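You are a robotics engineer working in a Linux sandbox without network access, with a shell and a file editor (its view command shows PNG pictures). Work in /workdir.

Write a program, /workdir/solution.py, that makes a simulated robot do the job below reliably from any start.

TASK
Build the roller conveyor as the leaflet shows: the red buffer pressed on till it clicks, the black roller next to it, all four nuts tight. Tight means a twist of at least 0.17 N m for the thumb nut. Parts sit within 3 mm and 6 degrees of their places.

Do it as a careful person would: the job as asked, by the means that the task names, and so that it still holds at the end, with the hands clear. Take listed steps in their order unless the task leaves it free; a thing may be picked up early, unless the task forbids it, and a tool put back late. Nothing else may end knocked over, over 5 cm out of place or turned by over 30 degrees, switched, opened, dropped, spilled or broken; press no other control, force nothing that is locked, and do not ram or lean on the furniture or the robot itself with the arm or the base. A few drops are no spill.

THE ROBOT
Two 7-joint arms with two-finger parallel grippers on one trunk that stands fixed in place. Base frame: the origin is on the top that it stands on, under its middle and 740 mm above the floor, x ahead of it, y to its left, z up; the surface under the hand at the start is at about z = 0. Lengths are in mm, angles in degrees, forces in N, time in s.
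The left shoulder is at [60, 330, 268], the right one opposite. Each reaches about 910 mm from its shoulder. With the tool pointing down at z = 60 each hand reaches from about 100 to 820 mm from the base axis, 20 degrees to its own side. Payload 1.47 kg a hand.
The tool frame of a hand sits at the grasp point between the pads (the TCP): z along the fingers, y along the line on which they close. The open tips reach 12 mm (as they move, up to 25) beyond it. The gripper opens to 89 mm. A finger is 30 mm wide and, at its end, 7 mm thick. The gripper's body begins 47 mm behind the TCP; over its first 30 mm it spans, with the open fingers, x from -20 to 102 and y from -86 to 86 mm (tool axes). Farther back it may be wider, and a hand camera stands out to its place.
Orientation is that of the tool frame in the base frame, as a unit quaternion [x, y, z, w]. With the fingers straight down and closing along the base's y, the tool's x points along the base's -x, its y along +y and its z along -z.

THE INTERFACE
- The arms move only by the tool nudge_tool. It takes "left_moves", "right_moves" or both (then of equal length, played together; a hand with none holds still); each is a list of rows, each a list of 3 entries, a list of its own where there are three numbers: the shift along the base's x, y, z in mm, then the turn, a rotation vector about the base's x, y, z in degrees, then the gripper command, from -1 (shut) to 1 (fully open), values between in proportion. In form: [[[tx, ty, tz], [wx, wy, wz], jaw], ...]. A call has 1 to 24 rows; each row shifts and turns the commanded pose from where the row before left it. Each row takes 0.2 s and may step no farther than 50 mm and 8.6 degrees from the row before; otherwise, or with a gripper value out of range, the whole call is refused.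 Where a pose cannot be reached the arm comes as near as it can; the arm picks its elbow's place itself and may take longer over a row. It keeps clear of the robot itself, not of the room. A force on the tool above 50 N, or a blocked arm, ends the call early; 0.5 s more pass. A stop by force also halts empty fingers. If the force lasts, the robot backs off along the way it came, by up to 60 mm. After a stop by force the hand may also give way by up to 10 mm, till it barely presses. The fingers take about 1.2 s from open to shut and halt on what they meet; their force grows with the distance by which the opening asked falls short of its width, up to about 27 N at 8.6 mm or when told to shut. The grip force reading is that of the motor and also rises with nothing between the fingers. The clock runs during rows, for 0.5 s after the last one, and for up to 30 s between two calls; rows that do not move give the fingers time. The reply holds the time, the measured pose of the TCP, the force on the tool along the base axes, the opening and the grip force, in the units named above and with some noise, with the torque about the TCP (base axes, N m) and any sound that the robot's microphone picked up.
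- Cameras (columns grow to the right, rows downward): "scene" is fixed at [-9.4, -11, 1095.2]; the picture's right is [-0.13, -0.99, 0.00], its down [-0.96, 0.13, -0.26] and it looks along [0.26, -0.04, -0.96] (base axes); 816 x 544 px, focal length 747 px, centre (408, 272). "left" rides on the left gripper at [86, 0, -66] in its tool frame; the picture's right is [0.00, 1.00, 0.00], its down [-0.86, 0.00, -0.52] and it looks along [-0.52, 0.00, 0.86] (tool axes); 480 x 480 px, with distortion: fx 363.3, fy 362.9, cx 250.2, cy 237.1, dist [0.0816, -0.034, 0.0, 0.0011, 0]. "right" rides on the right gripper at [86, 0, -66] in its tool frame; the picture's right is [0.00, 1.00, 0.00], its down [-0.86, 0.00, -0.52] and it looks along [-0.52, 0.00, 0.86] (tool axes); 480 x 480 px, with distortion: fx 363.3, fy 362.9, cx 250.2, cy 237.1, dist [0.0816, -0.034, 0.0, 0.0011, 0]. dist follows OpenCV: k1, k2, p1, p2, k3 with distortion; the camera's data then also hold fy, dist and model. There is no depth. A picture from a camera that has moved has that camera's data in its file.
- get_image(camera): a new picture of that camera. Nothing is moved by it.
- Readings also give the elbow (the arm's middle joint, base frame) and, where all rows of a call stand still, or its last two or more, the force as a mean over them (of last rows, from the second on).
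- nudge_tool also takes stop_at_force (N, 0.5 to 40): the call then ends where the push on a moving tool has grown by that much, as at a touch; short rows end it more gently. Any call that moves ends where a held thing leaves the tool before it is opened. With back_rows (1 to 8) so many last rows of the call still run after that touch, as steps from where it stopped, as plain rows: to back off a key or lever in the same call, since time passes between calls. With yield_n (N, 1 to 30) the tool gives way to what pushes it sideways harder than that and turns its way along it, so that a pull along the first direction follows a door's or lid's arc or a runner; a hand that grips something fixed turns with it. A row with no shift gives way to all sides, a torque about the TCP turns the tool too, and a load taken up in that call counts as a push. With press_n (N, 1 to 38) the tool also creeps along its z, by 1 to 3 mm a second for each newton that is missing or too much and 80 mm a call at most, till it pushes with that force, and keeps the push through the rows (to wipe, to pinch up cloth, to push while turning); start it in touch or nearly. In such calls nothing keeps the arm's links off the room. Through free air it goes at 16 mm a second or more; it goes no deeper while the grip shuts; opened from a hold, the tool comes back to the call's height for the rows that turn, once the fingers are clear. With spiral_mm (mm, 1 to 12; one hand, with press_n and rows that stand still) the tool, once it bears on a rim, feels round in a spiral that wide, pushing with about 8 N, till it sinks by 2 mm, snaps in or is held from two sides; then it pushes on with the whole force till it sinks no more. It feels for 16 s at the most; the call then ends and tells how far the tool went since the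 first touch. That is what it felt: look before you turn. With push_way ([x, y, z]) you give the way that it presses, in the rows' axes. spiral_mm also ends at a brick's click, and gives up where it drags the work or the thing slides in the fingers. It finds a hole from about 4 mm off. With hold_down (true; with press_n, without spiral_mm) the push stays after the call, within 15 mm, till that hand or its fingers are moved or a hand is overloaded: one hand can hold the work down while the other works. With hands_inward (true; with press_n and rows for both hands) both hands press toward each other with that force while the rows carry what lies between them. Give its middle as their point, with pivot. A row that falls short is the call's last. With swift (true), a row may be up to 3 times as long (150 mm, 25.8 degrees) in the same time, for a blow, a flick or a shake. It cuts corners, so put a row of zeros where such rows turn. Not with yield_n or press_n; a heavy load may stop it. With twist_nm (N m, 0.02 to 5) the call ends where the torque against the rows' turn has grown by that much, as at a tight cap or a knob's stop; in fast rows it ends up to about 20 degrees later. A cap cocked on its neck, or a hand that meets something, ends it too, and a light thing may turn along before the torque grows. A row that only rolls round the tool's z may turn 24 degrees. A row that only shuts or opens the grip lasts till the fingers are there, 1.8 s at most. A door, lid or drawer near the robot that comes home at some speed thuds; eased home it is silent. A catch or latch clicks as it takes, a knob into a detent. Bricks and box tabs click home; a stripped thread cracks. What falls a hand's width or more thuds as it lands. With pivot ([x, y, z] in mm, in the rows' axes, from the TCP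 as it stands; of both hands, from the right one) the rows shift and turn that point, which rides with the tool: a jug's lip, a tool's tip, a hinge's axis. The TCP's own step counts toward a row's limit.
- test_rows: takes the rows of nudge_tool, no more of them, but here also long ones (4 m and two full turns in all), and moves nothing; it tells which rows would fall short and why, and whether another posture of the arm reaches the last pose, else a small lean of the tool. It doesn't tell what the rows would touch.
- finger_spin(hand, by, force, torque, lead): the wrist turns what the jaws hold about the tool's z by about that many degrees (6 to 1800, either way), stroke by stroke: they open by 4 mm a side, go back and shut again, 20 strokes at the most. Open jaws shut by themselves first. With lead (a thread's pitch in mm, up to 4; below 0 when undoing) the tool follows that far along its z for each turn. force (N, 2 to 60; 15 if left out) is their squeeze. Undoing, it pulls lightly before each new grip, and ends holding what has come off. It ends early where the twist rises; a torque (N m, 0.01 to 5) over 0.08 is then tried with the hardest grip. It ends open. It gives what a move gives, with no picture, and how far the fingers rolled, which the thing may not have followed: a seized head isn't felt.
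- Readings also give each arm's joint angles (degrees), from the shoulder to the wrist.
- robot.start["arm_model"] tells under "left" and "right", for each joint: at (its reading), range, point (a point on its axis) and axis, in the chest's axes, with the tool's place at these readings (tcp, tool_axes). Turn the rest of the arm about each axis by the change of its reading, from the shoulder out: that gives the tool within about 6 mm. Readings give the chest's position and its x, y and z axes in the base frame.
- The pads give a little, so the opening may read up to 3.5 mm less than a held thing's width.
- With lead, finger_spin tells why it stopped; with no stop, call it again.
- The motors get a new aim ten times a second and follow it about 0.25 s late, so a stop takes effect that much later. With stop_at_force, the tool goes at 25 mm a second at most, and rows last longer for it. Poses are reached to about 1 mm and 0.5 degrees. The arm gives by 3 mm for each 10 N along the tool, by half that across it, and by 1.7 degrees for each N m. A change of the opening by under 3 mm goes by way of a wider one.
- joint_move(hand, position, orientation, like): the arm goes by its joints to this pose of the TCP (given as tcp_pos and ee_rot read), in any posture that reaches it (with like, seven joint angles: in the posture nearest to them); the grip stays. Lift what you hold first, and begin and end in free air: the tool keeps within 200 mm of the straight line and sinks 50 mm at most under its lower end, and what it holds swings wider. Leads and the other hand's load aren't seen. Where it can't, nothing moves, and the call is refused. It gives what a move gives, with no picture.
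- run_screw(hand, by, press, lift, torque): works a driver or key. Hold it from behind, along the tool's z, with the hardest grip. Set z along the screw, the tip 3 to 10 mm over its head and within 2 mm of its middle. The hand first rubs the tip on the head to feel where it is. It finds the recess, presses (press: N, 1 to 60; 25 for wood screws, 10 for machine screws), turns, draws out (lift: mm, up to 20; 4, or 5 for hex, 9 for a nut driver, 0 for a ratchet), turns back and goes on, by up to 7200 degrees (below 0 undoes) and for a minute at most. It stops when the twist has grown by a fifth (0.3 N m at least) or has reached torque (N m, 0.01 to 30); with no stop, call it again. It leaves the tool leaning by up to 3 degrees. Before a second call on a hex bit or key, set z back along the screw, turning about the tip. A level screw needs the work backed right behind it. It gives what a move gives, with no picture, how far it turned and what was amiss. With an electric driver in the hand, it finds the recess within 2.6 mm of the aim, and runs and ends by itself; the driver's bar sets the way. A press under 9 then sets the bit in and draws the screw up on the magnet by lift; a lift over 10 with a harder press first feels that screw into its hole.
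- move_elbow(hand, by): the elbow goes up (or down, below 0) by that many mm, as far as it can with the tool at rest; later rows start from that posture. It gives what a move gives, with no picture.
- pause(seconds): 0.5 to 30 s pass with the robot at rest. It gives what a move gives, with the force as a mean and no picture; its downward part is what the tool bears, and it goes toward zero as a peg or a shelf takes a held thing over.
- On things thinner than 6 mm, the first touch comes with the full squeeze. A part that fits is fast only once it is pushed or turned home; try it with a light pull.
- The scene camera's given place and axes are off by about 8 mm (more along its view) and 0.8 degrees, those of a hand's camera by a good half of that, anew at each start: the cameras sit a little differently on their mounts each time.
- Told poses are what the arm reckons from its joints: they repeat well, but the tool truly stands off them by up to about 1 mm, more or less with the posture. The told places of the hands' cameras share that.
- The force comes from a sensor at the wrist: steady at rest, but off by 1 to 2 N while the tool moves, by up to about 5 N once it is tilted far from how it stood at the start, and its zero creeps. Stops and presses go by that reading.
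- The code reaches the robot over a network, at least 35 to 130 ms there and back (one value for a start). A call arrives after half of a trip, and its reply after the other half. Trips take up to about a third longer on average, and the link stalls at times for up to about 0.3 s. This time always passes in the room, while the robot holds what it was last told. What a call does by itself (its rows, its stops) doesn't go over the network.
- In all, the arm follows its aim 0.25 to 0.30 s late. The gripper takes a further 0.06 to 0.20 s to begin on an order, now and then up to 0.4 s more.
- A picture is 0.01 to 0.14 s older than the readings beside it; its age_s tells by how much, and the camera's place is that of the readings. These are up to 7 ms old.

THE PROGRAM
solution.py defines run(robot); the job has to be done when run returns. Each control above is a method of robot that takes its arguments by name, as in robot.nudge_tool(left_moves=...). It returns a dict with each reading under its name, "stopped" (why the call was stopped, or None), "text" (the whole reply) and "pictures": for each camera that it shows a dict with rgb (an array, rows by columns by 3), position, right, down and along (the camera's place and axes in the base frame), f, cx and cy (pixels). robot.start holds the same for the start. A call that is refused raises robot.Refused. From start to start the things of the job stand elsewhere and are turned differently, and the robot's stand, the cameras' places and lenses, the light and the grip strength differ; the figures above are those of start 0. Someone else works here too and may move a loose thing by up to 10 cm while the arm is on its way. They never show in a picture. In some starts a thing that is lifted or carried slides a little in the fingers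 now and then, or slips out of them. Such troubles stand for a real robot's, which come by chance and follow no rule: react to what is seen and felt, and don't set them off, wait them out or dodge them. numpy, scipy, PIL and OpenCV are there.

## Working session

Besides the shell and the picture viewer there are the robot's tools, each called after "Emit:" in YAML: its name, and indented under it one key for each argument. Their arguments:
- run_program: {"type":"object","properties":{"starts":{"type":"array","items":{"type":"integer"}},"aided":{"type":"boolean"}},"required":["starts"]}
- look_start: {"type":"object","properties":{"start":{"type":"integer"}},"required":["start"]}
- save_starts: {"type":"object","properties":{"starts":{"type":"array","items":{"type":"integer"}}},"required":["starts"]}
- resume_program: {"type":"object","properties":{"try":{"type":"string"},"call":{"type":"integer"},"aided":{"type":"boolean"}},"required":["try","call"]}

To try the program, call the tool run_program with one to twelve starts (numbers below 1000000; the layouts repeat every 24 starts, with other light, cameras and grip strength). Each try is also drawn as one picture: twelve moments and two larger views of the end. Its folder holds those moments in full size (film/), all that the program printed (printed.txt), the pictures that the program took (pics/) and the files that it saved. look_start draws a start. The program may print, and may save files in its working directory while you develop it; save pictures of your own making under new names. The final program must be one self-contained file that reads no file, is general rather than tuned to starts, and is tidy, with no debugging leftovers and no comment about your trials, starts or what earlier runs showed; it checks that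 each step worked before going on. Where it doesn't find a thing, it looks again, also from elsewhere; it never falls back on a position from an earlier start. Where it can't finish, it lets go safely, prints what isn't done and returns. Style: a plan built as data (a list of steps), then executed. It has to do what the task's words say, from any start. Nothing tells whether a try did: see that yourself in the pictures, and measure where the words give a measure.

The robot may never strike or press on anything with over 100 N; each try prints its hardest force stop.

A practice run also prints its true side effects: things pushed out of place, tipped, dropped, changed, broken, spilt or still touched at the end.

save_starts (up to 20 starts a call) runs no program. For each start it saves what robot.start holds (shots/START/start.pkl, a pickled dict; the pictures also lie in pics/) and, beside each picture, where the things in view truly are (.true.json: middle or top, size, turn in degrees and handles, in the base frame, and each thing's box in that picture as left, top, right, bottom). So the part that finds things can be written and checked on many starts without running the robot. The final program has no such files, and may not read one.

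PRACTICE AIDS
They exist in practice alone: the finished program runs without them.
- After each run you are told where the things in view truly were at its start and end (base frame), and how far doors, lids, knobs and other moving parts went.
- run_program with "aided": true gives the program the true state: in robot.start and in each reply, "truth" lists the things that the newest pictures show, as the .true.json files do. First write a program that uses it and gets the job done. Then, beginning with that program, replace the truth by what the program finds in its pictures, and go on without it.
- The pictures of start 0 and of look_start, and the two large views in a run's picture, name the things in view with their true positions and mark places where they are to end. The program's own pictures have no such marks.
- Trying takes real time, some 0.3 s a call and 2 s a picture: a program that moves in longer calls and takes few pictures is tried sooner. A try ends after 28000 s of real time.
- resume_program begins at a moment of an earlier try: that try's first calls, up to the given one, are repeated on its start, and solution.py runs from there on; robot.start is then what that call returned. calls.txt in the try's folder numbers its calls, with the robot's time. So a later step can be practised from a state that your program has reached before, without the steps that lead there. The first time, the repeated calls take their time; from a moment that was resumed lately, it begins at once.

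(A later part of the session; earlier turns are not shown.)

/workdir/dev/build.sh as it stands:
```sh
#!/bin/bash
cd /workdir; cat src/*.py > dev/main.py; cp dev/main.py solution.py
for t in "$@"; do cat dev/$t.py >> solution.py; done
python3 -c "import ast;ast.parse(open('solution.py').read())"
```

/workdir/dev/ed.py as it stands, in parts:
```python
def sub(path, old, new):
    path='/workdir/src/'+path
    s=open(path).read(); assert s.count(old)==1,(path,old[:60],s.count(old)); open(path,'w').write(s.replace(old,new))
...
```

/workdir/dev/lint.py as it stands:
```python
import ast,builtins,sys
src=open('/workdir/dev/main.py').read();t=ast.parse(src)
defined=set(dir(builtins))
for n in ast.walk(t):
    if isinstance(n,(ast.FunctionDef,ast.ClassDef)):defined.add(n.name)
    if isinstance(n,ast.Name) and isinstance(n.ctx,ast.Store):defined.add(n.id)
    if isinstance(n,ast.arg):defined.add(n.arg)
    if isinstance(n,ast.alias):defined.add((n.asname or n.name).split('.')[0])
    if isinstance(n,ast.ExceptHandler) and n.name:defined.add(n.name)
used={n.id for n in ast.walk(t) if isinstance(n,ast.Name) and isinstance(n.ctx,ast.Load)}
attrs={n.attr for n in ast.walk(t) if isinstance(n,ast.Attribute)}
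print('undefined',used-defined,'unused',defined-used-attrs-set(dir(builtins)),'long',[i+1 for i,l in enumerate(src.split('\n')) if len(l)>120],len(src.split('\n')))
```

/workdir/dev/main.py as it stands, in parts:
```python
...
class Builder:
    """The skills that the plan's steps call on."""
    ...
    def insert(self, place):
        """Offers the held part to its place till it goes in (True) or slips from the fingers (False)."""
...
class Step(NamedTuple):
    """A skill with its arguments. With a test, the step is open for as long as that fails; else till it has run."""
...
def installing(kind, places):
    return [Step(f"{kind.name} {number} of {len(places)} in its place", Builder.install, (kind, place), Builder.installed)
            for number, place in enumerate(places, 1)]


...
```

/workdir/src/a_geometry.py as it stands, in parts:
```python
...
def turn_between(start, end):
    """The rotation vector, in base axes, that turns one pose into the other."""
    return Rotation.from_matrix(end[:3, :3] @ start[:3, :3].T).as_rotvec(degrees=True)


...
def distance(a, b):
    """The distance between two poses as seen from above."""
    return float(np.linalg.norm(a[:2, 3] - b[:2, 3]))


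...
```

```bash
cd /workdir; cat src/g_*.py
```

```text
# ---------------------------------------------------------------------------------------------
# The work
# ---------------------------------------------------------------------------------------------

# Points (x, y, height) to look down from: over the whole table, closer, and round the edges.
WIDE_STATIONS = ((275, 240, 420), (330, 30, 420), (275, -240, 420))
CLOSE_STATIONS = tuple((310, y, 300) for y in (450, 280, 100, -100, -280, -450))
OUTER_STATIONS = ((440, 500, 330), (230, 540, 330), (210, 110, 300), (210, -110, 300), (230, -540, 330),
                  (440, -500, 330))
# Poses for calibrating a camera: ahead of and beside the plate's middle, and the heading.
CALIBRATION = ((40, 85, 20), (40, -75, 20), (0, -25, 90), (0, 115, 90), (-10, 0, 180), (0, -95, 265))
SPARE_PLACES = tuple(product(range(150, 521, 20), range(-480, 481, 20)))
MEETING_POINT = (370.0, 0.0, 200.0)
TIGHT = 0.25  # N m
THREAD_PITCH = 1.0


class Builder:
    """The skills that the plan's steps call on."""

    def __init__(self, robot):
        self.robot, self.sounds = robot, []
        self.left, self.right = Arm(robot, "left", self.sounds), Arm(robot, "right", self.sounds)
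        self.arm, self.load = self.left, None
        self.bench = Bench()
        self.failed = []  # tool poses at which the fingers got no hold
        self.slid = {BOARD: np.zeros(3), CRADLE: np.zeros(3)}

    def other_arm(self):
        return self.right if self.arm is self.left else self.left

    def use(self, arm):
        self.arm = arm
        self.other_arm().park()
        return arm

    def arms_for(self, pose):
        """Both arms, the nearer one first."""
        return (self.left, self.right) if pose[1, 3] > 20 else (self.right, self.left)

    # Looking

    def look_round(self, stations):
        """Views straight down from those stations that an arm can get to."""
        views = []
        for x, y, height in stations[::self.arm.outward]:
            arm = self.use(self.arm if y * self.arm.outward > -120 else self.other_arm())
            arm.gap = FULL_OPENING
            tools = (overhead(x, y, height, yaw * arm.outward) for yaw in (180, 90, 270))
            views += [arm.look_from(tool) for tool in islice(filter(arm.reaches, tools), 1)]
        return views

    def look_closely(self, kind, pose):
        """Three views of a place, from different sides."""
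        arm = self.use(self.arms_for(pose)[0])
        arm.gap = FULL_OPENING
        height = max(pose[2, 3] + (190 if kind in BARS else 110), TRAVEL_HEIGHT)

        def standpoint(yaw):
            tool = level(*pose[:2, 3], 0, yaw * arm.outward) @ tool_pose((-0.2 * height, 0, height), 0)
            away = (tool - arm.foot)[:3, 3] * (1, 1, 0)
            tool = shifted(tool, unit(away) * max(LEAST_RADIUS + 25 - np.linalg.norm(away), 0))
            return shifted(tool, (min(460 - tool[0, 3], 0), 0, 0))

        standpoints = filter(arm.reaches, map(standpoint, (50, 150, 250, 200, 100)))
        return [arm.look_from(tool) for tool in islice(standpoints, 3)]

    def find_plate(self):
        for stations in (WIDE_STATIONS[1:2], WIDE_STATIONS, CLOSE_STATIONS):
            self.bench.seek(self.look_round(stations), PLATE)
            if not self.bench.missing(PLATE):
                return
        raise Trouble("the base plate isn't to be seen")

    def calibrate(self, side):
        arm = self.use(getattr(self, side))
        plate = self.bench.all_of(PLATE)[0]
        x, y, _ = plate.pose[:3, 3]
        views = [arm.look_from(tool_pose((x + ahead, y + beside * arm.outward, 160), yaw * arm.outward))
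                 for ahead, beside, yaw in CALIBRATION]
        arm.mount, arm.plate = calibrated(views, plate.pose)
        plate.pose = arm.plate

    def survey(self):
        """Finds all loose things anew. What isn't in its pocket, or may have fallen over, gets a closer look."""
        bench = self.bench
        bench.loose = []
        for stations in (WIDE_STATIONS, CLOSE_STATIONS, OUTER_STATIONS):
            views = self.look_round(stations)
            for kind in (LEAFLET, *POCKETS, *BARS):
                if kind not in BARS or all(thing.kind is not kind for thing in bench.lost):
                    bench.seek(views, kind)
            for kind in FITTINGS:
                self.follow_traces(views, kind)
            if not any(bench.missing(kind) for kind in KIT):
                return

    def follow_traces(self, views, kind):
        """Notes each stray part that close views show plainly, and if that leaves one missing, the likeliest other."""
        bench, doubtful = self.bench, []
        for trace in bench.traces(views, kind):
            score, pose = bench.identify(self.look_closely(kind, trace), kind, trace)
            if score > 0.35:
                bench.loose.append(Thing(kind, pose, stray=True))
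            elif score > 0.16:
                doubtful.append((score, Thing(kind, pose, stray=True)))
        if doubtful and bench.missing(kind):
            bench.loose.append(max(doubtful, key=lambda pair: pair[0])[1])

    # Taking hold and setting down

    def has_failed(self, tool):
        return any(distance(tool, other) < 7 and np.linalg.norm(turn_between(tool, other)) < 25 for other in self.failed)

    def grasp_options(self, arm, things, grasps, carry):
        """The grasps that have room, each with its thing and the pose to take that in, the best first."""
        options = []
        for thing in things:
            if any(other.covers(thing) for other in self.bench.others(thing)) and thing.kind in FITTINGS:
                continue
            obstacles = self.bench.obstacles(thing)
            for pose, grasp in product(thing.alike(), grasps):
                tool = grasp.on(pose)
                if arm.may_reach(tool) and arm.may_reach(shifted(tool, carry)) and not self.has_failed(tool):
                    room = room_for(tool, (grasp.gap, grasp.width), obstacles)
                    strain = abs(arm.heading(tool) - 110 * arm.outward) / 100
                    if room > 0.5:
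                        options.append((grasp.cost + strain + 2 * max(3.5 - room, 0), thing, pose, grasp))
        return [option[1:] for option in sorted(options, key=lambda option: option[0])]

    def choose_grasp(self, things, grasps, carry=(0, 0, 0)):
        """Chooses an arm, a thing and a grasp with which the thing can then be carried so far."""
        for arm in self.arms_for(things[0].pose):
            for thing, pose, grasp in self.grasp_options(arm, things, grasps, carry)[:12]:
                tool = grasp.on(pose)
                if self.use(arm).reaches(backed(tool, LOOK_DISTANCE), tool, shifted(tool, carry)):
                    thing.pose = pose
                    return thing, grasp
        return None

    def take_hold(self, thing, grasp):
        arm, bench = self.arm, self.bench
        arm.gap = grasp.gap
        view = arm.look_from(backed(grasp.on(thing.pose), LOOK_DISTANCE))
        views = bench.discounted([view], thing) if thing.stray else [view]
        sighting = refit(views, thing.kind, lengthwise(thing.pose, 7.5))
        bench.lost.append(Thing(thing.kind, thing.pose))
        self.failed.append(grasp.on(thing.pose))
        if sighting.likeness < 0.12 or distance(sighting.pose, thing.pose) > 9:
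            raise Trouble(f"the {thing.kind.name} isn't where it was")
        thing.pose = sighting.pose
        goal = grasp.on(thing.pose)
        arm.move(backed(goal, 30), goal, step=5, rest=1, stop_at_force=5)
        arm.grip(0)
        if not arm.holds(grasp.width):
            raise Trouble(f"the fingers missed the {thing.kind.name}")
        self.failed.pop()

    def pick_up(self, thing, grasp):
        arm = self.arm
        self.take_hold(thing, grasp)
        start, lift = arm.aim, max(STUD_TOP + 25 - thing.points[:, 2].min(), 20) if thing.stray else 20
        self.load = Load(thing.kind, grasp.squared(inverse(arm.pose) @ thing.pose), grasp.width, thing.quarters)
        self.bench.loose.remove(thing)
        if not arm.attempt(raised(start, lift), step=5, stop_at_force=10):
            self.check_grip()
            self.failed.append(start)
            arm.attempt(start, step=5, stop_at_force=15)
            self.let_go(grasp.gap)
            raise Trouble(f"the {thing.kind.name} is caught on something")

    def let_go(self, gap):
        self.load = None
        self.arm.release(gap)

    def spare_places(self, quarters):
        """Places on the table for the held part, with room to let go of it and to take it again, the nearest first."""
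        arm, load, kind = self.arm, self.load, self.load.kind
        obstacles = self.bench.obstacles()
        others = KDTree(obstacles[:, :2])
        next_grasps = righting_grasps(kind, quarters) if quarters else GRASPS[kind][:1]
        rest = kind.rests[quarters].pose
        places = [level(x, y, 0, yaw) @ rest for x, y in SPARE_PLACES if others.query((x, y))[0] > 35
                  for yaw in range(0, 360, 30)]

        def effort(place):
            return distance(place, arm.aim) + abs(arm.heading(place @ inverse(load.held)) - 110 * arm.outward)

        for place in sorted(places, key=effort):
            tool, thing = place @ inverse(load.held), Thing(kind, place)
            way = (raised(tool, 40), tool, backed(tool, LOOK_DISTANCE))
            again = (grasp.on(pose) for pose, grasp in product(thing.alike(), next_grasps))
            if (all(map(arm.may_reach, way)) and others.query(thing.points[::5, :2])[0].min() > 25
                    and thing.points[:, 0].min() > 100
                    and all(clearance(pose, load.width + 10, obstacles) > 10 for pose in way)
                    and any(arm.may_reach(pose) and clearance(pose, load.width + 10, obstacles) > 6 for pose in again)):
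                yield place

    def set_down(self, quarters):
        """Lays the held part on the table, in one of its rests."""
        arm, load = self.arm, self.load
        for place in islice(self.spare_places(quarters), 30):
            goal = place @ inverse(load.held)
            if arm.reaches(goal, backed(goal, LOOK_DISTANCE)):
                arm.travel(raised(goal, 30), step=30)
                arm.attempt(raised(goal, -0.5), step=3, rest=1, stop_at_force=3)
                self.check_grip()
                self.let_go(load.width + 10)
                self.bench.loose.append(Thing(load.kind, place, stray=True))
                return
        raise Trouble(f"there is no room to set the {load.kind.name} down")

    def check_grip(self):
        if not self.arm.holds(self.load.width):
            raise Trouble(f"the {self.load.kind.name} has slipped from the fingers")

    # Getting a part to where it can be taken properly

    def make_ready(self, thing):
        """Draws a part's holder out from the arm's foot, or turns the part towards upright, or lays it in the open."""
        kind, quarters = thing.kind, thing.quarters
        holder, arm = self.bench.floor_under(thing.pose), self.arms_for(thing.pose)[0]
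        if holder and holder.kind in POCKETS and distance(thing.pose, arm.foot) < LEAST_RADIUS + 12:
            self.slide(holder, self.way_out(holder, thing, arm))
        elif choice := quarters and self.choose_grasp([thing], righting_grasps(kind, quarters)):
            self.pick_up(*choice)
            if kind in BARS:
                self.pass_over()
            self.set_down(quarters - 1)
        else:
            self.lay_aside(thing)

    def lay_aside(self, thing, *waiting):
        """Lays a part in the open, and before it whatever keeps the fingers from it, even if that is built in."""
        bench = self.bench
        while not (choice := self.choose_grasp([thing], makeshift_grasps(thing.kind, thing.quarters))):
            hindrance = bench.hindrance(thing, *waiting)
            if not hindrance:
                self.failed.clear()
                raise Trouble(f"the fingers can't get at the {thing.kind.name}")
            self.lay_aside(hindrance, thing, *waiting)
        if thing in bench.fixed:
            bench.fixed.remove(thing)
            bench.loose.append(thing)
        thing.stray = True
        self.pick_up(*choice)
        self.set_down(self.load.quarters)

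    def pass_over(self):
        """Passes the held bar to the other hand, which takes it from a side that is a quarter turn on."""
        giver, taker, load = self.arm, self.other_arm(), self.load
        end = np.sign(inverse(load.held)[0, 3])
        meeting = level(*MEETING_POINT, 90 * end * giver.outward) @ frame(turn=(90 * load.quarters - 45, 0, 0))
        giver.travel(meeting @ inverse(load.held), step=30)
        grasp = passing_grasp(load.kind, load.quarters - 1, -end)
        goal = grasp.on(giver.pose @ load.held)
        taker.gap = grasp.gap + 10
        taker.travel(backed(goal, LOOK_DISTANCE))
        if taker.attempt(goal, step=5, rest=1, stop_at_force=5):
            taker.grip(0)
        if taker.holds(grasp.width):
            self.arm, self.load = taker, Load(load.kind, inverse(grasp.tool), grasp.width, load.quarters - 1)
        self.other_arm().release(40)
        self.other_arm().park()
        if self.arm is giver:
            raise Trouble(f"the other hand missed the {load.kind.name}")

    # Holders

    def way_out(self, holder, part, arm):
        """The shortest free shift of a holder that brings its contents, or at least one part, within an arm's reach."""
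        contents = self.bench.contents(holder)
        outline = holder.points[::3, :2]
        others = [(KDTree(thing.points[:, :2]), thing.kind in BARS) for thing in self.bench.fixed + self.bench.loose
                  if thing not in (holder, *contents)]
        for wanted, room_for_bars in ((contents, 28), (contents, 6), ([part], 6)):
            limits = [(tree, min(room_for_bars if is_bar else 6, tree.query(outline)[0].min() - 0.5))
                      for tree, is_bar in others]
            for length, angle in product(range(20, 170, 10), sorted(range(-90, 91, 10), key=abs)):
                shift = apply(level(0, 0, 0, angle), (length, 0, 0))
                swept = np.vstack([outline + share * shift[:2] for share in (0.25, 0.5, 0.75, 1)])
                if (all(distance(shifted(thing.pose, shift), arm.foot) > LEAST_RADIUS + 15 for thing in wanted)
                        and all(tree.query(swept, distance_upper_bound=30)[0].min() > room for tree, room in limits)):
                    return shift
        raise Trouble(f"there is no room to draw the {holder.kind.name} out")

    def slide(self, holder, shift):
        choice = self.choose_grasp([holder], GRASPS[holder.kind], shift)
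        if not choice:
            raise Trouble(f"the {holder.kind.name} offers no hold")
        arm, contents = self.arm, self.bench.contents(holder)
        self.take_hold(*choice)
        start, goal = arm.pose, shifted(arm.aim, shift)
        for _ in range(2):
            if arm.attempt(goal, step=4, rest=2, stop_at_force=25):
                break
        gone = (arm.pose - start)[:3, 3] * (1, 1, 0)
        self.slid[holder.kind] += gone
        self.let_go(choice[1].gap)

        before, expected = holder.pose, shifted(holder.pose, gone)
        sighting = refit(self.look_round([(max(expected[0, 3], 290), expected[1, 3], 350)]), holder.kind,
                         lengthwise(expected, 5))
        if sighting.likeness < 0.2 or np.linalg.norm(shift - gone) > 8:
            raise Trouble(f"the {holder.kind.name} didn't slide as it should")
        for thing in (holder, *contents):
            thing.pose = sighting.pose @ inverse(before) @ thing.pose

    def put_back(self, kind):
        if np.linalg.norm(self.slid[kind]) > 15:
            if self.bench.missing(kind):
                raise Trouble(f"the {kind.name} isn't to be seen")
            self.slide(self.bench.all_of(kind)[0], -self.slid[kind])

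    # Putting in

    def best_turn(self, place):
        """A place, turned so that the hand has the most room there and little to turn."""
        arm, load = self.arm, self.load
        obstacles = self.bench.obstacles()

        def cost(turned):
            tool = turned @ inverse(load.held)
            room = clearance(tool, FITTINGS[load.kind].release, obstacles)
            return 100 * (not arm.may_reach(tool)) + abs(arm.heading(tool) - arm.heading(arm.aim)) / 90 - min(room, 3)

        return min(Thing(load.kind, place).alike(), key=cost)

    def check_load(self):
        """Looks how the part sits in the fingers. It won't do if it has tilted, or a bar is held near its holes."""
        load, view = self.load, self.arm.look()
        sighting = in_hand(view, load)
        held = inverse(view.tool) @ sighting.pose
        if sighting.likeness > 0.15:
            load.held = held
        if sighting.likeness <= 0.15 or held[2, 2] > -0.98 or abs(held[0, 3]) > 95:
            raise Trouble(f"the {load.kind.name} sits askew in the fingers")

    def lower(self, goal, depth):
        """Lowers the held part from just above where it meets its place, and tells whether it went home."""
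        arm = self.arm

        def down_to(height, step, force):
            return (arm.holds(self.load.width)
                    and arm.attempt(at_height(arm.aim, goal[2, 3] + height), step=step, stop_at_force=force))

        if down_to(max(depth - 6, -1), 1.5, 3) and depth > 15:
            down_to(4, 5, 6)
        for _ in range(3):
            height = arm.pose[2, 3] - goal[2, 3]
            if height > depth - 2.5 or (height < 1.5 and (arm.stopped or height < -3)):
                break
            down_to(min(height, 0) - 2, 2, 5)
        return arm.holds(self.load.width) and arm.pose[2, 3] - goal[2, 3] < 2

    def insert(self, place):
        """Offers the held part to its place till it goes in (True) or slips from the fingers (False)."""
        arm, load, depth = self.arm, self.load, FITTINGS[self.load.kind].depth
        try:
            arm.travel(raised(place @ inverse(load.held), depth + 14), step=30)
            for along, across, turn in OFFERS:
                self.check_grip()
                self.check_load()
                goal = place @ inverse(load.held)
                goal = nudged(goal, apply(level(0, 0, 0, yaw_of(goal)), (along, across, 0)), (0, 0, turn))
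                arm.settle(raised(goal, depth + 3), turn=0.15 if load.kind.rests[0].span else 2)
                if self.lower(goal, depth):
                    return True
                arm.move(at_height(arm.aim, goal[2, 3] + depth + 8), step=5, rest=2)
        except Trouble:
            if arm.holds(load.width):
                raise
            return False
        raise Trouble(f"the {load.kind.name} doesn't go into its place")

    def sits_in(self, view, kind, place):
        sighting = refit([view], kind, lengthwise(place, 2.5))
        turn = np.linalg.norm(turn_between(place, sighting.pose)) if kind.rests[0].span else 0
        return sighting.likeness > 0.2 and distance(sighting.pose, place) < 2.2 and turn < 3

    def fetch(self, kind):
        """Picks up a part of a kind, a stray one first, and tells so. If it can't yet, it does what has to come first."""
        parts = [thing for thing in self.bench.loose if thing.kind is kind]
        parts = (self.bench.on_plate() + [part for part in parts if part.stray])[:1] or parts
        if not parts:
            raise Trouble(f"no {kind.name} is to be seen")
        choice = parts[0].kind is kind and not parts[0].quarters and self.choose_grasp(parts, GRASPS[kind])
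        if choice:
            self.pick_up(*choice)
        else:
            self.make_ready(parts[0])
        return bool(choice)

    def installed(self, kind, place_on_plate):
        """The part that has been built in at a place, if any."""
        place = self.left.plate @ place_on_plate
        return next((part for part in self.bench.fixed if part.kind is kind and distance(part.pose, place) < 9), None)

    def install(self, kind, place_on_plate):
        if not self.fetch(kind):
            return
        arm, load = self.arm, self.load
        place = self.best_turn(arm.plate @ place_on_plate)
        went_home = self.insert(place)
        if went_home:
            self.let_go(FITTINGS[kind].release)
        else:
            self.clear_hand()
            arm.travel(backed(place @ inverse(load.held), LOOK_DISTANCE + FITTINGS[kind].depth))
        view = arm.look()
        if not (self.sits_in(view, kind, place) or went_home and judged([view], kind, place).colour > 0.3):
            self.bench.lost.append(Thing(kind, place))
            raise Trouble(f"the {kind.name} isn't in its place" if went_home else f"the {kind.name} has fallen")
        self.bench.fixed.append(Thing(kind, place))
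        self.bench.lost.clear()
        self.failed.clear()

    def has_clicked(self):
        return self.sounds[-1:] in (["snap"], ["click"])

    def press_home(self):
        """Presses on the buffer with shut fingers, unless it has clicked already."""
        for force in (20, 35):
            if not self.has_clicked():
                arm, top = self.arm, self.bench.all_of(BUFFER)[0].pose[:3, 3] + (0, 0, 16 + TIP_REACH)
                above = tool_pose(top + (0, 0, 20), 110 * arm.outward)
                arm.travel(above)
                arm.grip(0)
                arm.attempt(raised(above, -22), step=2, stop_at_force=4)
                arm.play([arm.row()] * 10, press_n=force)
                arm.aim = arm.pose
                arm.move(above, step=10)
        if not self.has_clicked():
            raise Trouble("the buffer hasn't clicked")

    def tighten(self, seat_on_plate):
        """Runs a nut down, with the hand centred anew every two turns, till it takes the torque."""
        arm, nut = self.use(self.left), self.installed(NUT, seat_on_plate)
        seat = arm.plate @ seat_on_plate
        goal = tool_pose(seat[:3, 3] + (0, 0, 22), arm.middle_heading)
        arm.gap = 32
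        arm.travel(raised(goal, 30))
        arm.move(raised(goal, 3), step=5, rest=1, stop_at_force=5)
        arm.grip(0)
        if not arm.holds(GRASPS[NUT][0].width):
            self.bench.fixed.remove(nut)
            raise Trouble("the nut has left its stud")
        arm.grip(32)
        for height in (3, 1, 0, 0, 0):
            arm.move(raised(goal, height), step=5, rest=1, stop_at_force=5)
            if arm.screw_down(720, THREAD_PITCH, TIGHT):
                break
        else:
            raise Trouble("the nut doesn't get tight")
        self.let_go(32)
        if not self.sits_in(arm.look(), NUT, seat):
            raise Trouble("the nut is tight but not down on the bar")
        nut.pose = seat

    # Getting clear

    def clear_hand(self):
        """Sets down whatever the hand holds, and lifts the hand clear."""
        arm, load = self.arm, self.load
        if load and arm.opening > 0.6 * load.width:
            load.width = arm.opening
            self.set_down(load.quarters)
        elif arm.aim[2, 3] < TRAVEL_HEIGHT - 10:
            self.let_go(min(max(arm.opening + 6, 24), FULL_OPENING))
        if load:
            self.bench.lost.append(Thing(load.kind, arm.pose))
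        self.load = None

    def recover(self):
        self.clear_hand()
        self.arm.park()
        if self.right.plate is not None:
            self.survey()

    def retire(self):
        for arm in (self.arm, self.other_arm()):
            arm.park()
```

```bash
cd /workdir; cat > /tmp/e.py <<'EOF'
import sys; sys.path.insert(0,'/workdir/dev')
from ed import *
sub(G,'''        return any(distance(tool, other) < 7 and np.linalg.norm(turn_between(tool, other)) < 25 for other in self.failed)
''','''        return any(distance(tool, failed) < 7 and np.linalg.norm(turn_between(tool, failed)) < 25
                   for failed in self.failed)
''')
sub(G,'"""Picks up a part of a kind, a stray one first, and tells so. If it can\'t yet, it does what has to come first."""','"""Picks up a part of a kind, a stray one first, and tells so. If it can\'t yet, it does what comes first."""')
sub(H,'''    return [Step(f"{kind.name} {number} of {len(places)} in its place", Builder.install, (kind, place), Builder.installed)
            for number, place in enumerate(places, 1)]''','''    return [Step(f"{kind.name} {number} of {len(places)} in its place", Builder.install, (kind, place),
                 test=Builder.installed) for number, place in enumerate(places, 1)]''')
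EOF
python3 /tmp/e.py; dev/build.sh rec; python3 dev/lint.py; cat dev/ed.py; cat dev/o.sh; echo "dict()" > dev/config.txt
```

```text
undefined set() unused {'_', '__init__', 'run'} long [] 1808
def sub(path, old, new):
    path='/workdir/src/'+path
    s=open(path).read(); assert s.count(old)==1,(path,old[:60],s.count(old)); open(path,'w').write(s.replace(old,new))
def between(path,a,b,new):
    path='/workdir/src/'+path
    s=open(path).read(); i=s.index(a); j=s.index(b,i) if b else len(s); open(path,'w').write(s[:i]+new+s[j:])
A,B,C,D,E,F,G,H='a_geometry.py b_vision.py c_shapes.py d_finding.py e_arm.py f_grasps.py g_builder.py h_plan.py'.split()
#!/bin/bash
# o.sh run firststep laststep : the log of these steps, without survey lines
awk -v a=$2 -v b=$3 '/^== /{s=$2} s>=a&&s<=b' /workdir/runs/$1/out.txt | grep -v -E "${4:-seek|pockets}" | sed -E 's/ +/ /g; s/array//g; s/stopped in row//; s/; the commanded pose.*//' | cut -c1-190
```

Emit:
run_program:
  starts: [9,12,14,15,16,19]

```text
start 9: the program ran to its end; ended at 1518 s after 523 calls; force stops 0; side effects: none; picture: runs/020_start9/film.png
truly, at the start (base frame, mm): leg sleeve middle [286.0, 280.0, 24.0], turned -93.0 degrees; leg sleeve middle [343.0, 381.0, 24.0], turned -93.0 degrees; leg sleeve middle [340.0, 329.0, 24.0], turned -93.0 degrees; leg sleeve middle [338.0, 277.0, 24.0], turned -93.0 degrees; side rail middle [405.0, -108.0, 11.0], turned -97.0 degrees; guide bar middle [399.0, 244.0, 7.0], turned -92.0 degrees; side rail middle [457.0, -105.0, 11.0], turned -89.0 degrees; guide bar middle [464.0, 224.0, 7.0], turned -88.0 degrees; steel roller middle [222.0, -159.0, 18.0], turned -95.0 degrees; steel roller middle [218.0, -201.0, 18.0], turned -95.0 degrees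; steel roller middle [211.0, -284.0, 18.0], turned -95.0 degrees; steel roller middle [207.0, -326.0, 18.0], turned -95.0 degrees; steel roller middle [203.0, -368.0, 18.0], turned -95.0 degrees; brake roller middle [214.0, -242.0, 18.0], turned -95.0 degrees; thumb nut middle [239.0, 386.0, 17.0], turned -93.0 degrees; thumb nut middle [237.0, 334.0, 17.0], turned -93.0 degrees
truly, at the end (base frame, mm): leg sleeve middle [348.0, -73.0, 23.0], turned -97.0 degrees; leg sleeve middle [256.0, -73.0, 23.0], turned -67.0 degrees; leg sleeve middle [256.0, 163.0, 23.0], turned -84.0 degrees; leg sleeve middle [349.0, 163.0, 23.0], turned -82.0 degrees; side rail middle [256.0, 45.0, 49.0], turned -90.0 degrees; guide bar middle [256.0, 44.0, 67.0], turned -90.0 degrees; side rail middle [348.0, 45.0, 49.0], turned -90.0 degrees; guide bar middle [348.0, 44.0, 67.0], turned -90.0 degrees; steel roller middle [302.0, 100.0, 54.0], turned -90.0 degrees; steel roller middle [302.0, 136.0, 54.0], turned -90.0 degrees; steel roller middle [302.0, -8.0, 54.0], turned -90.0 degrees; steel roller middle [301.0, 28.0, 54.0], turned -90.0 degrees; steel roller middle [302.0, 64.0, 54.0], turned -90.0 degrees; brake roller middle [301.0, -44.0, 54.0], turned -90.0 degrees; thumb nut middle [348.0, -73.0, 82.0], turned -117.0 degrees; thumb nut middle [256.0, -73.0, 82.0], turned -112.0 degrees
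The conveyor is built.

start 12: the program ran to its end; ended at 1385 s after 464 calls; force stops 0; side effects: none; picture: runs/020_start12/film.png
truly, at the start (base frame, mm): leg sleeve middle [250.0, 242.0, 24.0], turned -88.0 degrees; leg sleeve middle [297.0, 348.0, 24.0], turned -88.0 degrees; leg sleeve middle [300.0, 296.0, 24.0], turned -88.0 degrees; leg sleeve middle [302.0, 244.0, 24.0], turned -88.0 degrees; side rail middle [409.0, -137.0, 11.0], turned -84.0 degrees; guide bar middle [426.0, 259.0, 7.0], turned -92.0 degrees; side rail middle [470.0, -136.0, 11.0], turned -90.0 degrees; guide bar middle [477.0, 192.0, 7.0], turned -89.0 degrees; steel roller middle [299.0, -182.0, 18.0], turned -93.0 degrees; steel roller middle [297.0, -224.0, 18.0], turned -93.0 degrees; steel roller middle [293.0, -307.0, 18.0], turned -93.0 degrees; steel roller middle [291.0, -349.0, 18.0], turned -93.0 degrees; steel roller middle [289.0, -391.0, 18.0], turned -93.0 degrees; brake roller middle [295.0, -265.0, 18.0], turned -93.0 degrees; thumb nut middle [193.0, 344.0, 17.0], turned -88.0 degrees; thumb nut middle [196.0, 292.0, 17.0], turned -88.0 degrees
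truly, at the end (base frame, mm): leg sleeve middle [348.0, 164.0, 23.0], turned -99.0 degrees; leg sleeve middle [256.0, -72.0, 23.0], turned -115.0 degrees; leg sleeve middle [257.0, 163.0, 23.0], turned -91.0 degrees; leg sleeve middle [347.0, -73.0, 23.0], turned -99.0 degrees; side rail middle [347.0, 46.0, 49.0], turned -90.0 degrees; guide bar middle [349.0, 44.0, 67.0], turned -90.0 degrees; side rail middle [256.0, 46.0, 49.0], turned -90.0 degrees; guide bar middle [256.0, 45.0, 67.0], turned -90.0 degrees; steel roller middle [302.0, -8.0, 54.0], turned -90.0 degrees; steel roller middle [303.0, 28.0, 54.0], turned -90.0 degrees; steel roller middle [303.0, 64.0, 54.0], turned -90.0 degrees; steel roller middle [303.0, 100.0, 54.0], turned -90.0 degrees; steel roller middle [302.0, 136.0, 54.0], turned -90.0 degrees; brake roller middle [302.0, -45.0, 54.0], turned -90.0 degrees; thumb nut middle [256.0, 163.0, 82.0], turned -114.0 degrees; thumb nut middle [348.0, -73.0, 82.0], turned -114.0 degrees
The conveyor is built.

start 14: the program ran to its end; ended at 2556 s after 595 calls; force stops 0; side effects: none; picture: runs/020_start14/film.png
truly, at the start (base frame, mm): leg sleeve middle [303.0, 253.0, 24.0], turned -97.0 degrees; leg sleeve middle [368.0, 349.0, 24.0], turned -97.0 degrees; leg sleeve middle [362.0, 298.0, 24.0], turned -97.0 degrees; leg sleeve middle [355.0, 246.0, 24.0], turned -97.0 degrees; side rail middle [380.0, -168.0, 11.0], turned -100.0 degrees; guide bar middle [439.0, 172.0, 7.0], turned -90.0 degrees; side rail middle [437.0, -145.0, 11.0], turned -90.0 degrees; guide bar middle [476.0, 212.0, 7.0], turned -88.0 degrees; steel roller middle [184.0, -147.0, 18.0], turned -70.0 degrees; steel roller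 middle [199.0, -187.0, 18.0], turned -70.0 degrees; steel roller middle [227.0, -266.0, 18.0], turned -70.0 degrees; steel roller middle [241.0, -305.0, 18.0], turned -70.0 degrees; steel roller middle [256.0, -345.0, 18.0], turned -70.0 degrees; brake roller middle [213.0, -226.0, 18.0], turned -70.0 degrees; thumb nut middle [265.0, 363.0, 17.0], turned -97.0 degrees; thumb nut middle [259.0, 311.0, 17.0], turned -97.0 degrees
truly, at the end (base frame, mm): leg sleeve middle [347.0, -73.0, 23.0], turned -100.0 degrees; leg sleeve middle [256.0, -72.0, 23.0], turned -85.0 degrees; leg sleeve middle [256.0, 163.0, 23.0], turned -84.0 degrees; leg sleeve middle [348.0, 164.0, 23.0], turned -89.0 degrees; side rail middle [348.0, 45.0, 49.0], turned -90.0 degrees; guide bar middle [348.0, 45.0, 67.0], turned -90.0 degrees; side rail middle [256.0, 45.0, 49.0], turned -90.0 degrees; guide bar middle [256.0, 45.0, 67.0], turned -90.0 degrees; steel roller middle [303.0, 28.0, 54.0], turned -90.0 degrees; steel roller middle [302.0, 63.0, 54.0], turned -90.0 degrees; steel roller middle [303.0, -9.0, 54.0], turned -90.0 degrees; steel roller middle [302.0, 99.0, 54.0], turned -90.0 degrees; steel roller middle [302.0, 135.0, 54.0], turned -90.0 degrees; brake roller middle [302.0, -45.0, 54.0], turned -90.0 degrees; thumb nut middle [256.0, 163.0, 82.0], turned -126.0 degrees; thumb nut middle [348.0, -73.0, 82.0], turned -117.0 degrees
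side rail 1 of 2 in its place: the side rail isn't where it was
thumb nut 2 tight: the nut doesn't get tight
thumb nut 3 tight: the nut doesn't get tight
thumb nut 4 tight: the nut doesn't get tight
The conveyor is built.

start 15: the program ran to its end; ended at 1498 s after 509 calls; force stops 0; side effects: none; picture: runs/020_start15/film.png
truly, at the start (base frame, mm): leg sleeve middle [261.0, 224.0, 24.0], turned -86.0 degrees; leg sleeve middle [307.0, 331.0, 24.0], turned -86.0 degrees; leg sleeve middle [310.0, 280.0, 24.0], turned -86.0 degrees; leg sleeve middle [313.0, 228.0, 24.0], turned -86.0 degrees; side rail middle [407.0, -135.0, 11.0], turned -85.0 degrees; guide bar middle [387.0, 270.0, 7.0], turned -84.0 degrees; side rail middle [465.0, -111.0, 11.0], turned -85.0 degrees; guide bar middle [468.0, 208.0, 7.0], turned -89.0 degrees; steel roller middle [279.0, -177.0, 18.0], turned -106.0 degrees; steel roller middle [267.0, -218.0, 18.0], turned -106.0 degrees; steel roller middle [245.0, -299.0, 18.0], turned -106.0 degrees; steel roller middle [233.0, -339.0, 18.0], turned -106.0 degrees; steel roller middle [222.0, -380.0, 18.0], turned -106.0 degrees; brake roller middle [256.0, -258.0, 18.0], turned -106.0 degrees; thumb nut middle [203.0, 325.0, 17.0], turned -86.0 degrees; thumb nut middle [206.0, 273.0, 17.0], turned -86.0 degrees
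truly, at the end (base frame, mm): leg sleeve middle [348.0, 163.0, 23.0], turned -97.0 degrees; leg sleeve middle [256.0, -73.0, 23.0], turned -112.0 degrees; leg sleeve middle [256.0, 163.0, 23.0], turned -94.0 degrees; side rail middle [348.0, 46.0, 49.0], turned -90.0 degrees; guide bar middle [348.0, 44.0, 67.0], turned -90.0 degrees; side rail middle [256.0, 46.0, 49.0], turned -90.0 degrees; guide bar middle [255.0, 45.0, 67.0], turned -90.0 degrees; steel roller middle [301.0, 63.0, 54.0], turned -90.0 degrees; steel roller middle [302.0, 99.0, 54.0], turned -90.0 degrees; steel roller middle [302.0, 136.0, 54.0], turned -90.0 degrees; steel roller middle [302.0, -9.0, 54.0], turned -90.0 degrees; steel roller middle [301.0, 28.0, 54.0], turned -90.0 degrees; brake roller middle [301.0, -45.0, 54.0], turned -90.0 degrees; thumb nut middle [256.0, -73.0, 82.0], turned -114.0 degrees; thumb nut middle [256.0, 163.0, 82.0], turned -114.0 degrees; thumb nut middle [348.0, -73.0, 82.0], turned -107.0 degrees
The conveyor is built.

start 16: the program ran to its end; ended at 1225 s after 462 calls; force stops 0; side effects: none; picture: runs/020_start16/film.png
truly, at the start (base frame, mm): leg sleeve middle [293.0, 281.0, 24.0], turned -88.0 degrees; leg sleeve middle [341.0, 387.0, 24.0], turned -88.0 degrees; leg sleeve middle [343.0, 335.0, 24.0], turned -88.0 degrees; leg sleeve middle [345.0, 283.0, 24.0], turned -88.0 degrees; side rail middle [418.0, -146.0, 11.0], turned -90.0 degrees; guide bar middle [422.0, 228.0, 7.0], turned -85.0 degrees; side rail middle [454.0, -160.0, 11.0], turned -90.0 degrees; guide bar middle [471.0, 194.0, 7.0], turned -92.0 degrees; steel roller middle [232.0, -202.0, 18.0], turned -73.0 degrees; steel roller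 middle [244.0, -242.0, 18.0], turned -73.0 degrees; steel roller middle [268.0, -322.0, 18.0], turned -73.0 degrees; steel roller middle [281.0, -362.0, 18.0], turned -73.0 degrees; steel roller middle [293.0, -402.0, 18.0], turned -73.0 degrees; brake roller middle [256.0, -282.0, 18.0], turned -73.0 degrees; thumb nut middle [237.0, 383.0, 17.0], turned -88.0 degrees; thumb nut middle [239.0, 331.0, 17.0], turned -88.0 degrees
truly, at the end (base frame, mm): leg sleeve middle [349.0, 163.0, 23.0], turned -96.0 degrees; leg sleeve middle [170.0, 222.0, 8.0], turned 120.0 degrees; leg sleeve middle [256.0, 163.0, 23.0], turned -97.0 degrees; leg sleeve middle [348.0, -73.0, 23.0], turned -96.0 degrees; side rail middle [418.0, -146.0, 11.0], turned -90.0 degrees; guide bar middle [422.0, 228.0, 7.0], turned -85.0 degrees; side rail middle [454.0, -160.0, 11.0], turned -90.0 degrees; guide bar middle [471.0, 194.0, 7.0], turned -92.0 degrees; steel roller middle [232.0, -202.0, 18.0], turned -73.0 degrees; steel roller middle [244.0, -242.0, 18.0], turned -73.0 degrees; steel roller middle [268.0, -322.0, 18.0], turned -73.0 degrees; steel roller middle [281.0, -362.0, 18.0], turned -73.0 degrees; steel roller middle [293.0, -402.0, 18.0], turned -73.0 degrees; brake roller middle [256.0, -282.0, 18.0], turned -73.0 degrees; thumb nut middle [237.0, 383.0, 17.0], turned -88.0 degrees; thumb nut middle [239.0, 331.0, 17.0], turned -88.0 degrees
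leg sleeve 4 of 4 in its place: the leg sleeve has fallen
leg sleeve 4 of 4 in its place: the left arm was stopped (stopped in row 12 (left hand): the force on the tool changed by as much as was asked; the co
leg sleeve 4 of 4 in its place: the left arm was stopped (stopped in row 12 (left hand): the force on the tool changed by as much as was asked; the co
leg sleeve 4 of 4 in its place: the left arm was stopped (stopped in row 13 (left hand): the force on the tool changed by as much as was asked; the co
leg sleeve 4 of 4 in its place: the left arm was stopped (stopped in row 12 (left hand): the force on the tool changed by as much as was asked; the co
leg sleeve 4 of 4 in its place: the left arm was stopped (stopped in row 12 (left hand): the force on the tool changed by as much as was asked; the co
leg sleeve 4 of 4 in its place: the left arm was stopped (stopped in row 13 (left hand): the force on the tool changed by as much as was asked; the co
leg sleeve 4 of 4 in its place: the left arm was stopped (out of reach)
leg sleeve 4 of 4 in its place: the left arm was stopped (stopped in row 12 (left hand): the force on the tool changed by as much as was asked; the co
leg sleeve 4 of 4 in its place: the left arm was stopped (stopped in row 12 (left hand): the force on the tool changed by as much as was asked; the co
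leg sleeve 4 of 4 in its place: the left arm was stopped (stopped in row 12 (left hand): the force on the tool changed by as much as was asked; the co
leg sleeve 4 of 4 in its place: the left arm was stopped (stopped in row 13 (left hand): the force on the tool changed by as much as was asked; the co
Not done: leg sleeve 4 of 4 in its place; side rail 1 of 2 in its place; side rail 2 of 2 in its place; steel roller 1 of 5 in its place; steel roller

start 19: the program ran to its end; ended at 1326 s after 477 calls; force stops 0; side effects: none; picture: runs/020_start19/film.png
truly, at the start (base frame, mm): leg sleeve middle [307.0, 224.0, 24.0], turned -92.0 degrees; leg sleeve middle [363.0, 326.0, 24.0], turned -92.0 degrees; leg sleeve middle [361.0, 274.0, 24.0], turned -92.0 degrees; leg sleeve middle [359.0, 222.0, 24.0], turned -92.0 degrees; side rail middle [391.0, -114.0, 11.0], turned -98.0 degrees; guide bar middle [419.0, 206.0, 7.0], turned -90.0 degrees; side rail middle [462.0, -151.0, 11.0], turned -91.0 degrees; guide bar middle [464.0, 194.0, 7.0], turned -91.0 degrees; steel roller middle [215.0, -155.0, 18.0], turned -87.0 degrees; steel roller middle [218.0, -197.0, 18.0], turned -87.0 degrees; steel roller middle [223.0, -281.0, 18.0], turned -87.0 degrees; steel roller middle [225.0, -323.0, 18.0], turned -87.0 degrees; steel roller middle [228.0, -364.0, 18.0], turned -87.0 degrees; brake roller middle [220.0, -239.0, 18.0], turned -87.0 degrees; thumb nut middle [259.0, 330.0, 17.0], turned -92.0 degrees; thumb nut middle [257.0, 278.0, 17.0], turned -92.0 degrees
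truly, at the end (base frame, mm): leg sleeve middle [348.0, -73.0, 23.0], turned -99.0 degrees; leg sleeve middle [256.0, -73.0, 23.0], turned -109.0 degrees; leg sleeve middle [256.0, 163.0, 23.0], turned -92.0 degrees; leg sleeve middle [348.0, 164.0, 23.0], turned -94.0 degrees; side rail middle [256.0, 46.0, 49.0], turned -90.0 degrees; guide bar middle [256.0, 44.0, 67.0], turned -90.0 degrees; side rail middle [348.0, 46.0, 49.0], turned -90.0 degrees; guide bar middle [348.0, 45.0, 67.0], turned -90.0 degrees; steel roller middle [302.0, 100.0, 54.0], turned -90.0 degrees; steel roller middle [303.0, 136.0, 54.0], turned -90.0 degrees; steel roller middle [302.0, -9.0, 54.0], turned -90.0 degrees; steel roller middle [303.0, 28.0, 54.0], turned -90.0 degrees; steel roller middle [302.0, 64.0, 54.0], turned -90.0 degrees; brake roller middle [302.0, -45.0, 54.0], turned -90.0 degrees; thumb nut middle [256.0, -73.0, 82.0], turned -113.0 degrees; thumb nut middle [256.0, 163.0, 82.0], turned -111.0 degrees
The conveyor is built.
```

```bash
cd /workdir; dev/o.sh 020_start16 7 7 | head -60; echo; dev/o.sh 020_start14 24 27 | head -80
```

```text
== 7 leg sleeve 4 of 4 in its place call 88 clock 165.7 wall 232
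 grasp 1 ('left', 'leg sleeve', ([340.96, 387.98, 45. , 107.47]), 'tilt', 0.0, 0.0) 0.1
 v25 refit leg sleeve [340.91 386.84 24. 107.47] d [-0.1 -1.1] [0.74 0.93 1. ]
 hold [341. 387.7 44.6 107.41] 17.1
 HEARD thud
 STOP 95  13 (left hand): the held thing left the tool
 v26 refit leg sleeve [254.18 -69.64 23. 120.06] d [-1.7 3.1] [0.19 0.09 1. ]
!!! leg sleeve 4 of 4 in its place: the leg sleeve has fallen
 recover1 call 97
 IDENT leg sleeve [30, 31, 32] [329. 245. 9. 107.] -> 0.56 [328, 245, 12, 106] q 1 tilt 19.0 5
 surveyed1 call 118
 grasp 1 None 0.0
 grasp 1536 ('left', 'leg sleeve', ([327.02, 241.95, 30.04, 106.36]), 'tilt', 14.6, 1.4) 11.7
 v33 refit leg sleeve [328.19 243.49 14.8 107.09] d [-0.3 -1.7] [0.86 0.79 1. ]
 hold [327.4 241.5 32.9 107.27] 16.8
 SET DOWN 1 [190. 220. 9. 60.] tool [204.6 245.2 73.1 60.1] [ 48.7 -79.8 -81.9 175.7 -51. 74.6 -82.1] 0.2
 grasp 1 ('left', 'leg sleeve', ([185.51, 212.23, 29.65, 60. ]), 'tilt', 20.0, 0.0) 0.0
 v34 refit leg sleeve [ 191.54 223.8 6.5 -119.76] d [1.5 3.8] [0.84 1. 1. ]
!!! leg sleeve 4 of 4 in its place: the left arm was stopped ( 12 (left hand): the force on the tool changed by as much as was asked
 recover2 call 133
 IDENT leg sleeve [38, 39, 40] [191. 222. 9. 61.] -> 0.7 [190, 221, 9, 60] q 1 tilt 0.0 6
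 surveyed2 call 156
 grasp 1 ('left', 'leg sleeve', ([ 194.59, 229.24, 29.65, -119.93]), 'tilt', 20.0, 0.0) 0.0
 v41 refit leg sleeve [188.9 219.02 6.5 60.08] d [-1.2 -2.4] [0.86 0.97 1. ]
!!! leg sleeve 4 of 4 in its place: the left arm was stopped ( 12 (left hand): the force on the tool changed by as much as was asked
 recover3 call 160
 IDENT leg sleeve [45, 46, 47] [190. 222. 9. 61.] -> 0.73 [190, 221, 9, 60] q 1 tilt 0.0 6
 surveyed3 call 183
 grasp 1 None 0.0
 grasp 1536 ('left', 'leg sleeve', ([ 187.64, 216.81, 28.8 , -120.07]), 'tilt', 15.0, -0.6) 3.4
 v48 refit leg sleeve [189.86 220.72 6.5 60.11] d [-0.4 -0.7] [0.76 0.95 1. ]
!!! leg sleeve 4 of 4 in its place: the left arm was stopped ( 13 (left hand): the force on the tool changed by as much as was asked
 recover4 call 187
 IDENT leg sleeve [52, 53, 54] [190. 222. 9. 60.] -> 0.7 [190, 221, 9, 60] q 1 tilt 0.0 5
 surveyed4 call 210
 grasp 1 None 0.0
 grasp 1536 ('left', 'leg sleeve', ([191.25, 223.19, 28.8 , 59.76]), 'tilt', 15.0, 0.7) 2.5
 v55 refit leg sleeve [191.07 222.92 6.5 60.2 ] d [0.9 1.6] [0.84 0.99 1. ]
!!! leg sleeve 4 of 4 in its place: the left arm was stopped ( 12 (left hand): the force on the tool changed by as much as was asked
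 recover5 call 215
 IDENT leg sleeve [59, 60, 61] [190. 222. 9. 60.] -> 0.68 [190, 221, 9, 60] q 1 tilt 0.0 7
 surveyed5 call 238
 grasp 1 None 0.0
 grasp 1536 ('left', 'leg sleeve', ([196.7 , 224.62, 30.88, 60. ]), 'tilt', 18.0, 1.2) 3.1
 v62 refit leg sleeve [189.88 221.75 6.5 60.7 ] d [-0.5 0.4] [0.74 0.98 1. ]
!!! leg sleeve 4 of 4 in its place: the left arm was stopped ( 12 (left hand): the force on the tool changed by as much as was asked
 recover6 call 243
 JOINT_MOVE left [38.8, -78.5, -46.6, 134.2, -49.4, 110.0, -24.8]
 IDENT leg sleeve [66, 67, 68] [190. 222. 9. 60.] -> 0.77 [190, 221, 9, 60] q 1 tilt 0.0 8
 surveyed6 call 268
 grasp 1 None 0.0
 grasp 1536 ('left', 'leg sleeve', ([ 183.9 , 210.14, 28.8 , -119.72]), 'tilt', 15.0, 0.7) 3.1
 v69 refit leg sleeve [189.94 220.64 6.5 60.18] d [-0.3 -0.6] [0.79 0.81 1. ]
!!! leg sleeve 4 of 4 in its place: the left arm was stopped ( 13 (left hand): the force on the tool changed by as much as was asked
 recover7 call 272
 IDENT leg sleeve [73, 74, 75] [191. 222. 9. 60.] -> 0.68 [190, 221, 9, 60] q 1 tilt 0.0 5
 surveyed7 call 295
 grasp 1 None 0.0
 test_rows left hand would fall short: row 3 (row 3: the arm would meet the robot's body; short by 4.0 mm and 0.0 degrees
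 test_rows left hand would fall short: row 3 (row 3: the arm would meet the robot's body; short by 4.0 mm and 0.0 degrees

== 24 thumb nut 1 tight call 407 clock 746.9 wall 1107
 spin 720.0 5 [347.7, 163.4, 104.6] [0.2, -0.3, 0.0] 794.9
 spin 720.0 5 [348.4, 163.1, 102.7] [0.3, -0.1, -0.1] 839.4
 spin 720.0 5 [348.5, 162.9, 101.4] [0.0, 0.0, -0.1] 884.9
 spin 720.0 5 [347.9, 163.2, 102.4] [0.2, -0.1, 0.0] 934.8
 spin 232.0 4 [347.9, 163.0, 102.9] [-0.2, 0.0, -0.2] 968.1
 STOP 425 the twist at the wrist rose to the torque asked for
 v85 refit thumb nut [348.23 163.1 82. -90. ] d [-0. -0.] [0.62 0.79 1. ]
== 25 thumb nut 2 tight call 429 clock 972.0 wall 1531
 spin 720.0 5 [348.3, -72.7, 104.8] [-0.1, 0.0, -0.3] 1020.5
 spin 720.0 5 [348.9, -72.9, 102.0] [0.0, 0.0, -0.1] 1064.5
 spin 720.0 5 [348.0, -72.4, 101.2] [-0.1, 0.0, -0.4] 1109.2
 spin 720.0 6 [348.2, -72.5, 104.4] [-0.2, 0.0, -0.2] 1166.7
 spin 720.0 7 [348.6, -72.4, 104.0] [-0.1, 0.1, -0.3] 1228.0
!!! thumb nut 2 tight: the nut doesn't get tight
 recover2 call 448
 surveyed2 call 461
 spin 285.0 6 [348.1, -72.3, 108.2] [-0.4, 0.1, -0.2] 1315.2
 STOP 468 the twist at the wrist rose to the torque asked for
 v89 refit thumb nut [348.67 -72.91 82. -89.92] d [ 0.3 -0. ] [0.56 0.85 1. ]
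== 26 thumb nut 3 tight call 472 clock 1318.8 wall 2185
 spin 720.0 5 [256.1, 163.3, 104.4] [-0.1, 0.1, -0.3] 1366.9
 spin 720.0 5 [255.7, 163.3, 102.9] [-0.3, 0.0, -0.3] 1411.0
 spin 720.0 5 [256.7, 162.9, 101.3] [-0.3, 0.3, -0.1] 1454.7
 spin 720.0 7 [257.2, 163.5, 99.9] [-0.2, 0.2, -0.2] 1516.1
 spin 720.0 9 [256.5, 162.7, 102.5] [-0.6, 0.3, -0.1] 1595.8
!!! thumb nut 3 tight: the nut doesn't get tight
 recover3 call 491
 surveyed3 call 504
 spin 558.0 8 [256.5, 163.4, 105.9] [-0.3, 0.2, -0.3] 1697.9
 spin 720.0 8 [256.2, 163.2, 103.1] [-0.4, 0.3, -0.2] 1757.1
 spin 720.0 9 [256.0, 163.3, 99.9] [-0.4, 0.1, -0.1] 1839.1
 spin 638.0 8 [257.1, 164.2, 102.3] [-0.2, 0.1, 0.0] 1905.6
 spin 404.0 5 [256.2, 162.9, 103.0] [-0.3, 0.1, 0.2] 1948.5
 STOP 523 the twist at the wrist rose to the torque asked for
 v93 refit thumb nut [256.42 163. 82. -89.89] d [ 0.2 -0.1] [0.58 0.63 1. ]
== 27 thumb nut 4 tight call 527 clock 1952.4 wall 3758
 spin 720.0 5 [256.3, -72.8, 105.0] [-0.3, -0.1, 0.0] 2000.4
 spin 720.0 5 [256.6, -73.3, 102.8] [-0.5, -0.1, -0.2] 2044.3
 spin 720.0 5 [256.3, -72.9, 101.2] [-0.3, 0.0, -0.3] 2087.9
 spin 720.0 6 [256.4, -73.0, 103.2] [-0.5, -0.2, -0.3] 2141.0
 spin 720.0 5 [256.1, -72.5, 103.6] [-0.5, -0.1, -0.2] 2192.5
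!!! thumb nut 4 tight: the nut doesn't get tight
 recover4 call 546
 surveyed4 call 559
 spin 720.0 7 [256.5, -72.7, 107.8] [-0.5, -0.2, -0.2] 2290.0
 spin 294.0 4 [255.8, -72.7, 104.5] [-0.3, -0.1, -0.4] 2323.7
 STOP 569 it turns too hard, or the strokes slip, at about 0.24 N m
 spin 720.0 9 [256.2, -72.8, 102.0] [-0.4, 0.1, -0.3] 2394.6
 spin 720.0 7 [256.4, -72.7, 103.3] [-0.5, -0.1, -0.3] 2452.8
 spin 680.0 9 [257.1, -72.7, 102.8] [-0.5, -0.2, -0.2] 2526.0
 STOP 578 the twist at the wrist rose to the torque asked for
 v97 refit thumb nut [256.74 -72.98 82. -89.98] d [ 0.4 -0.1] [0.52 0.68 1. ]
```

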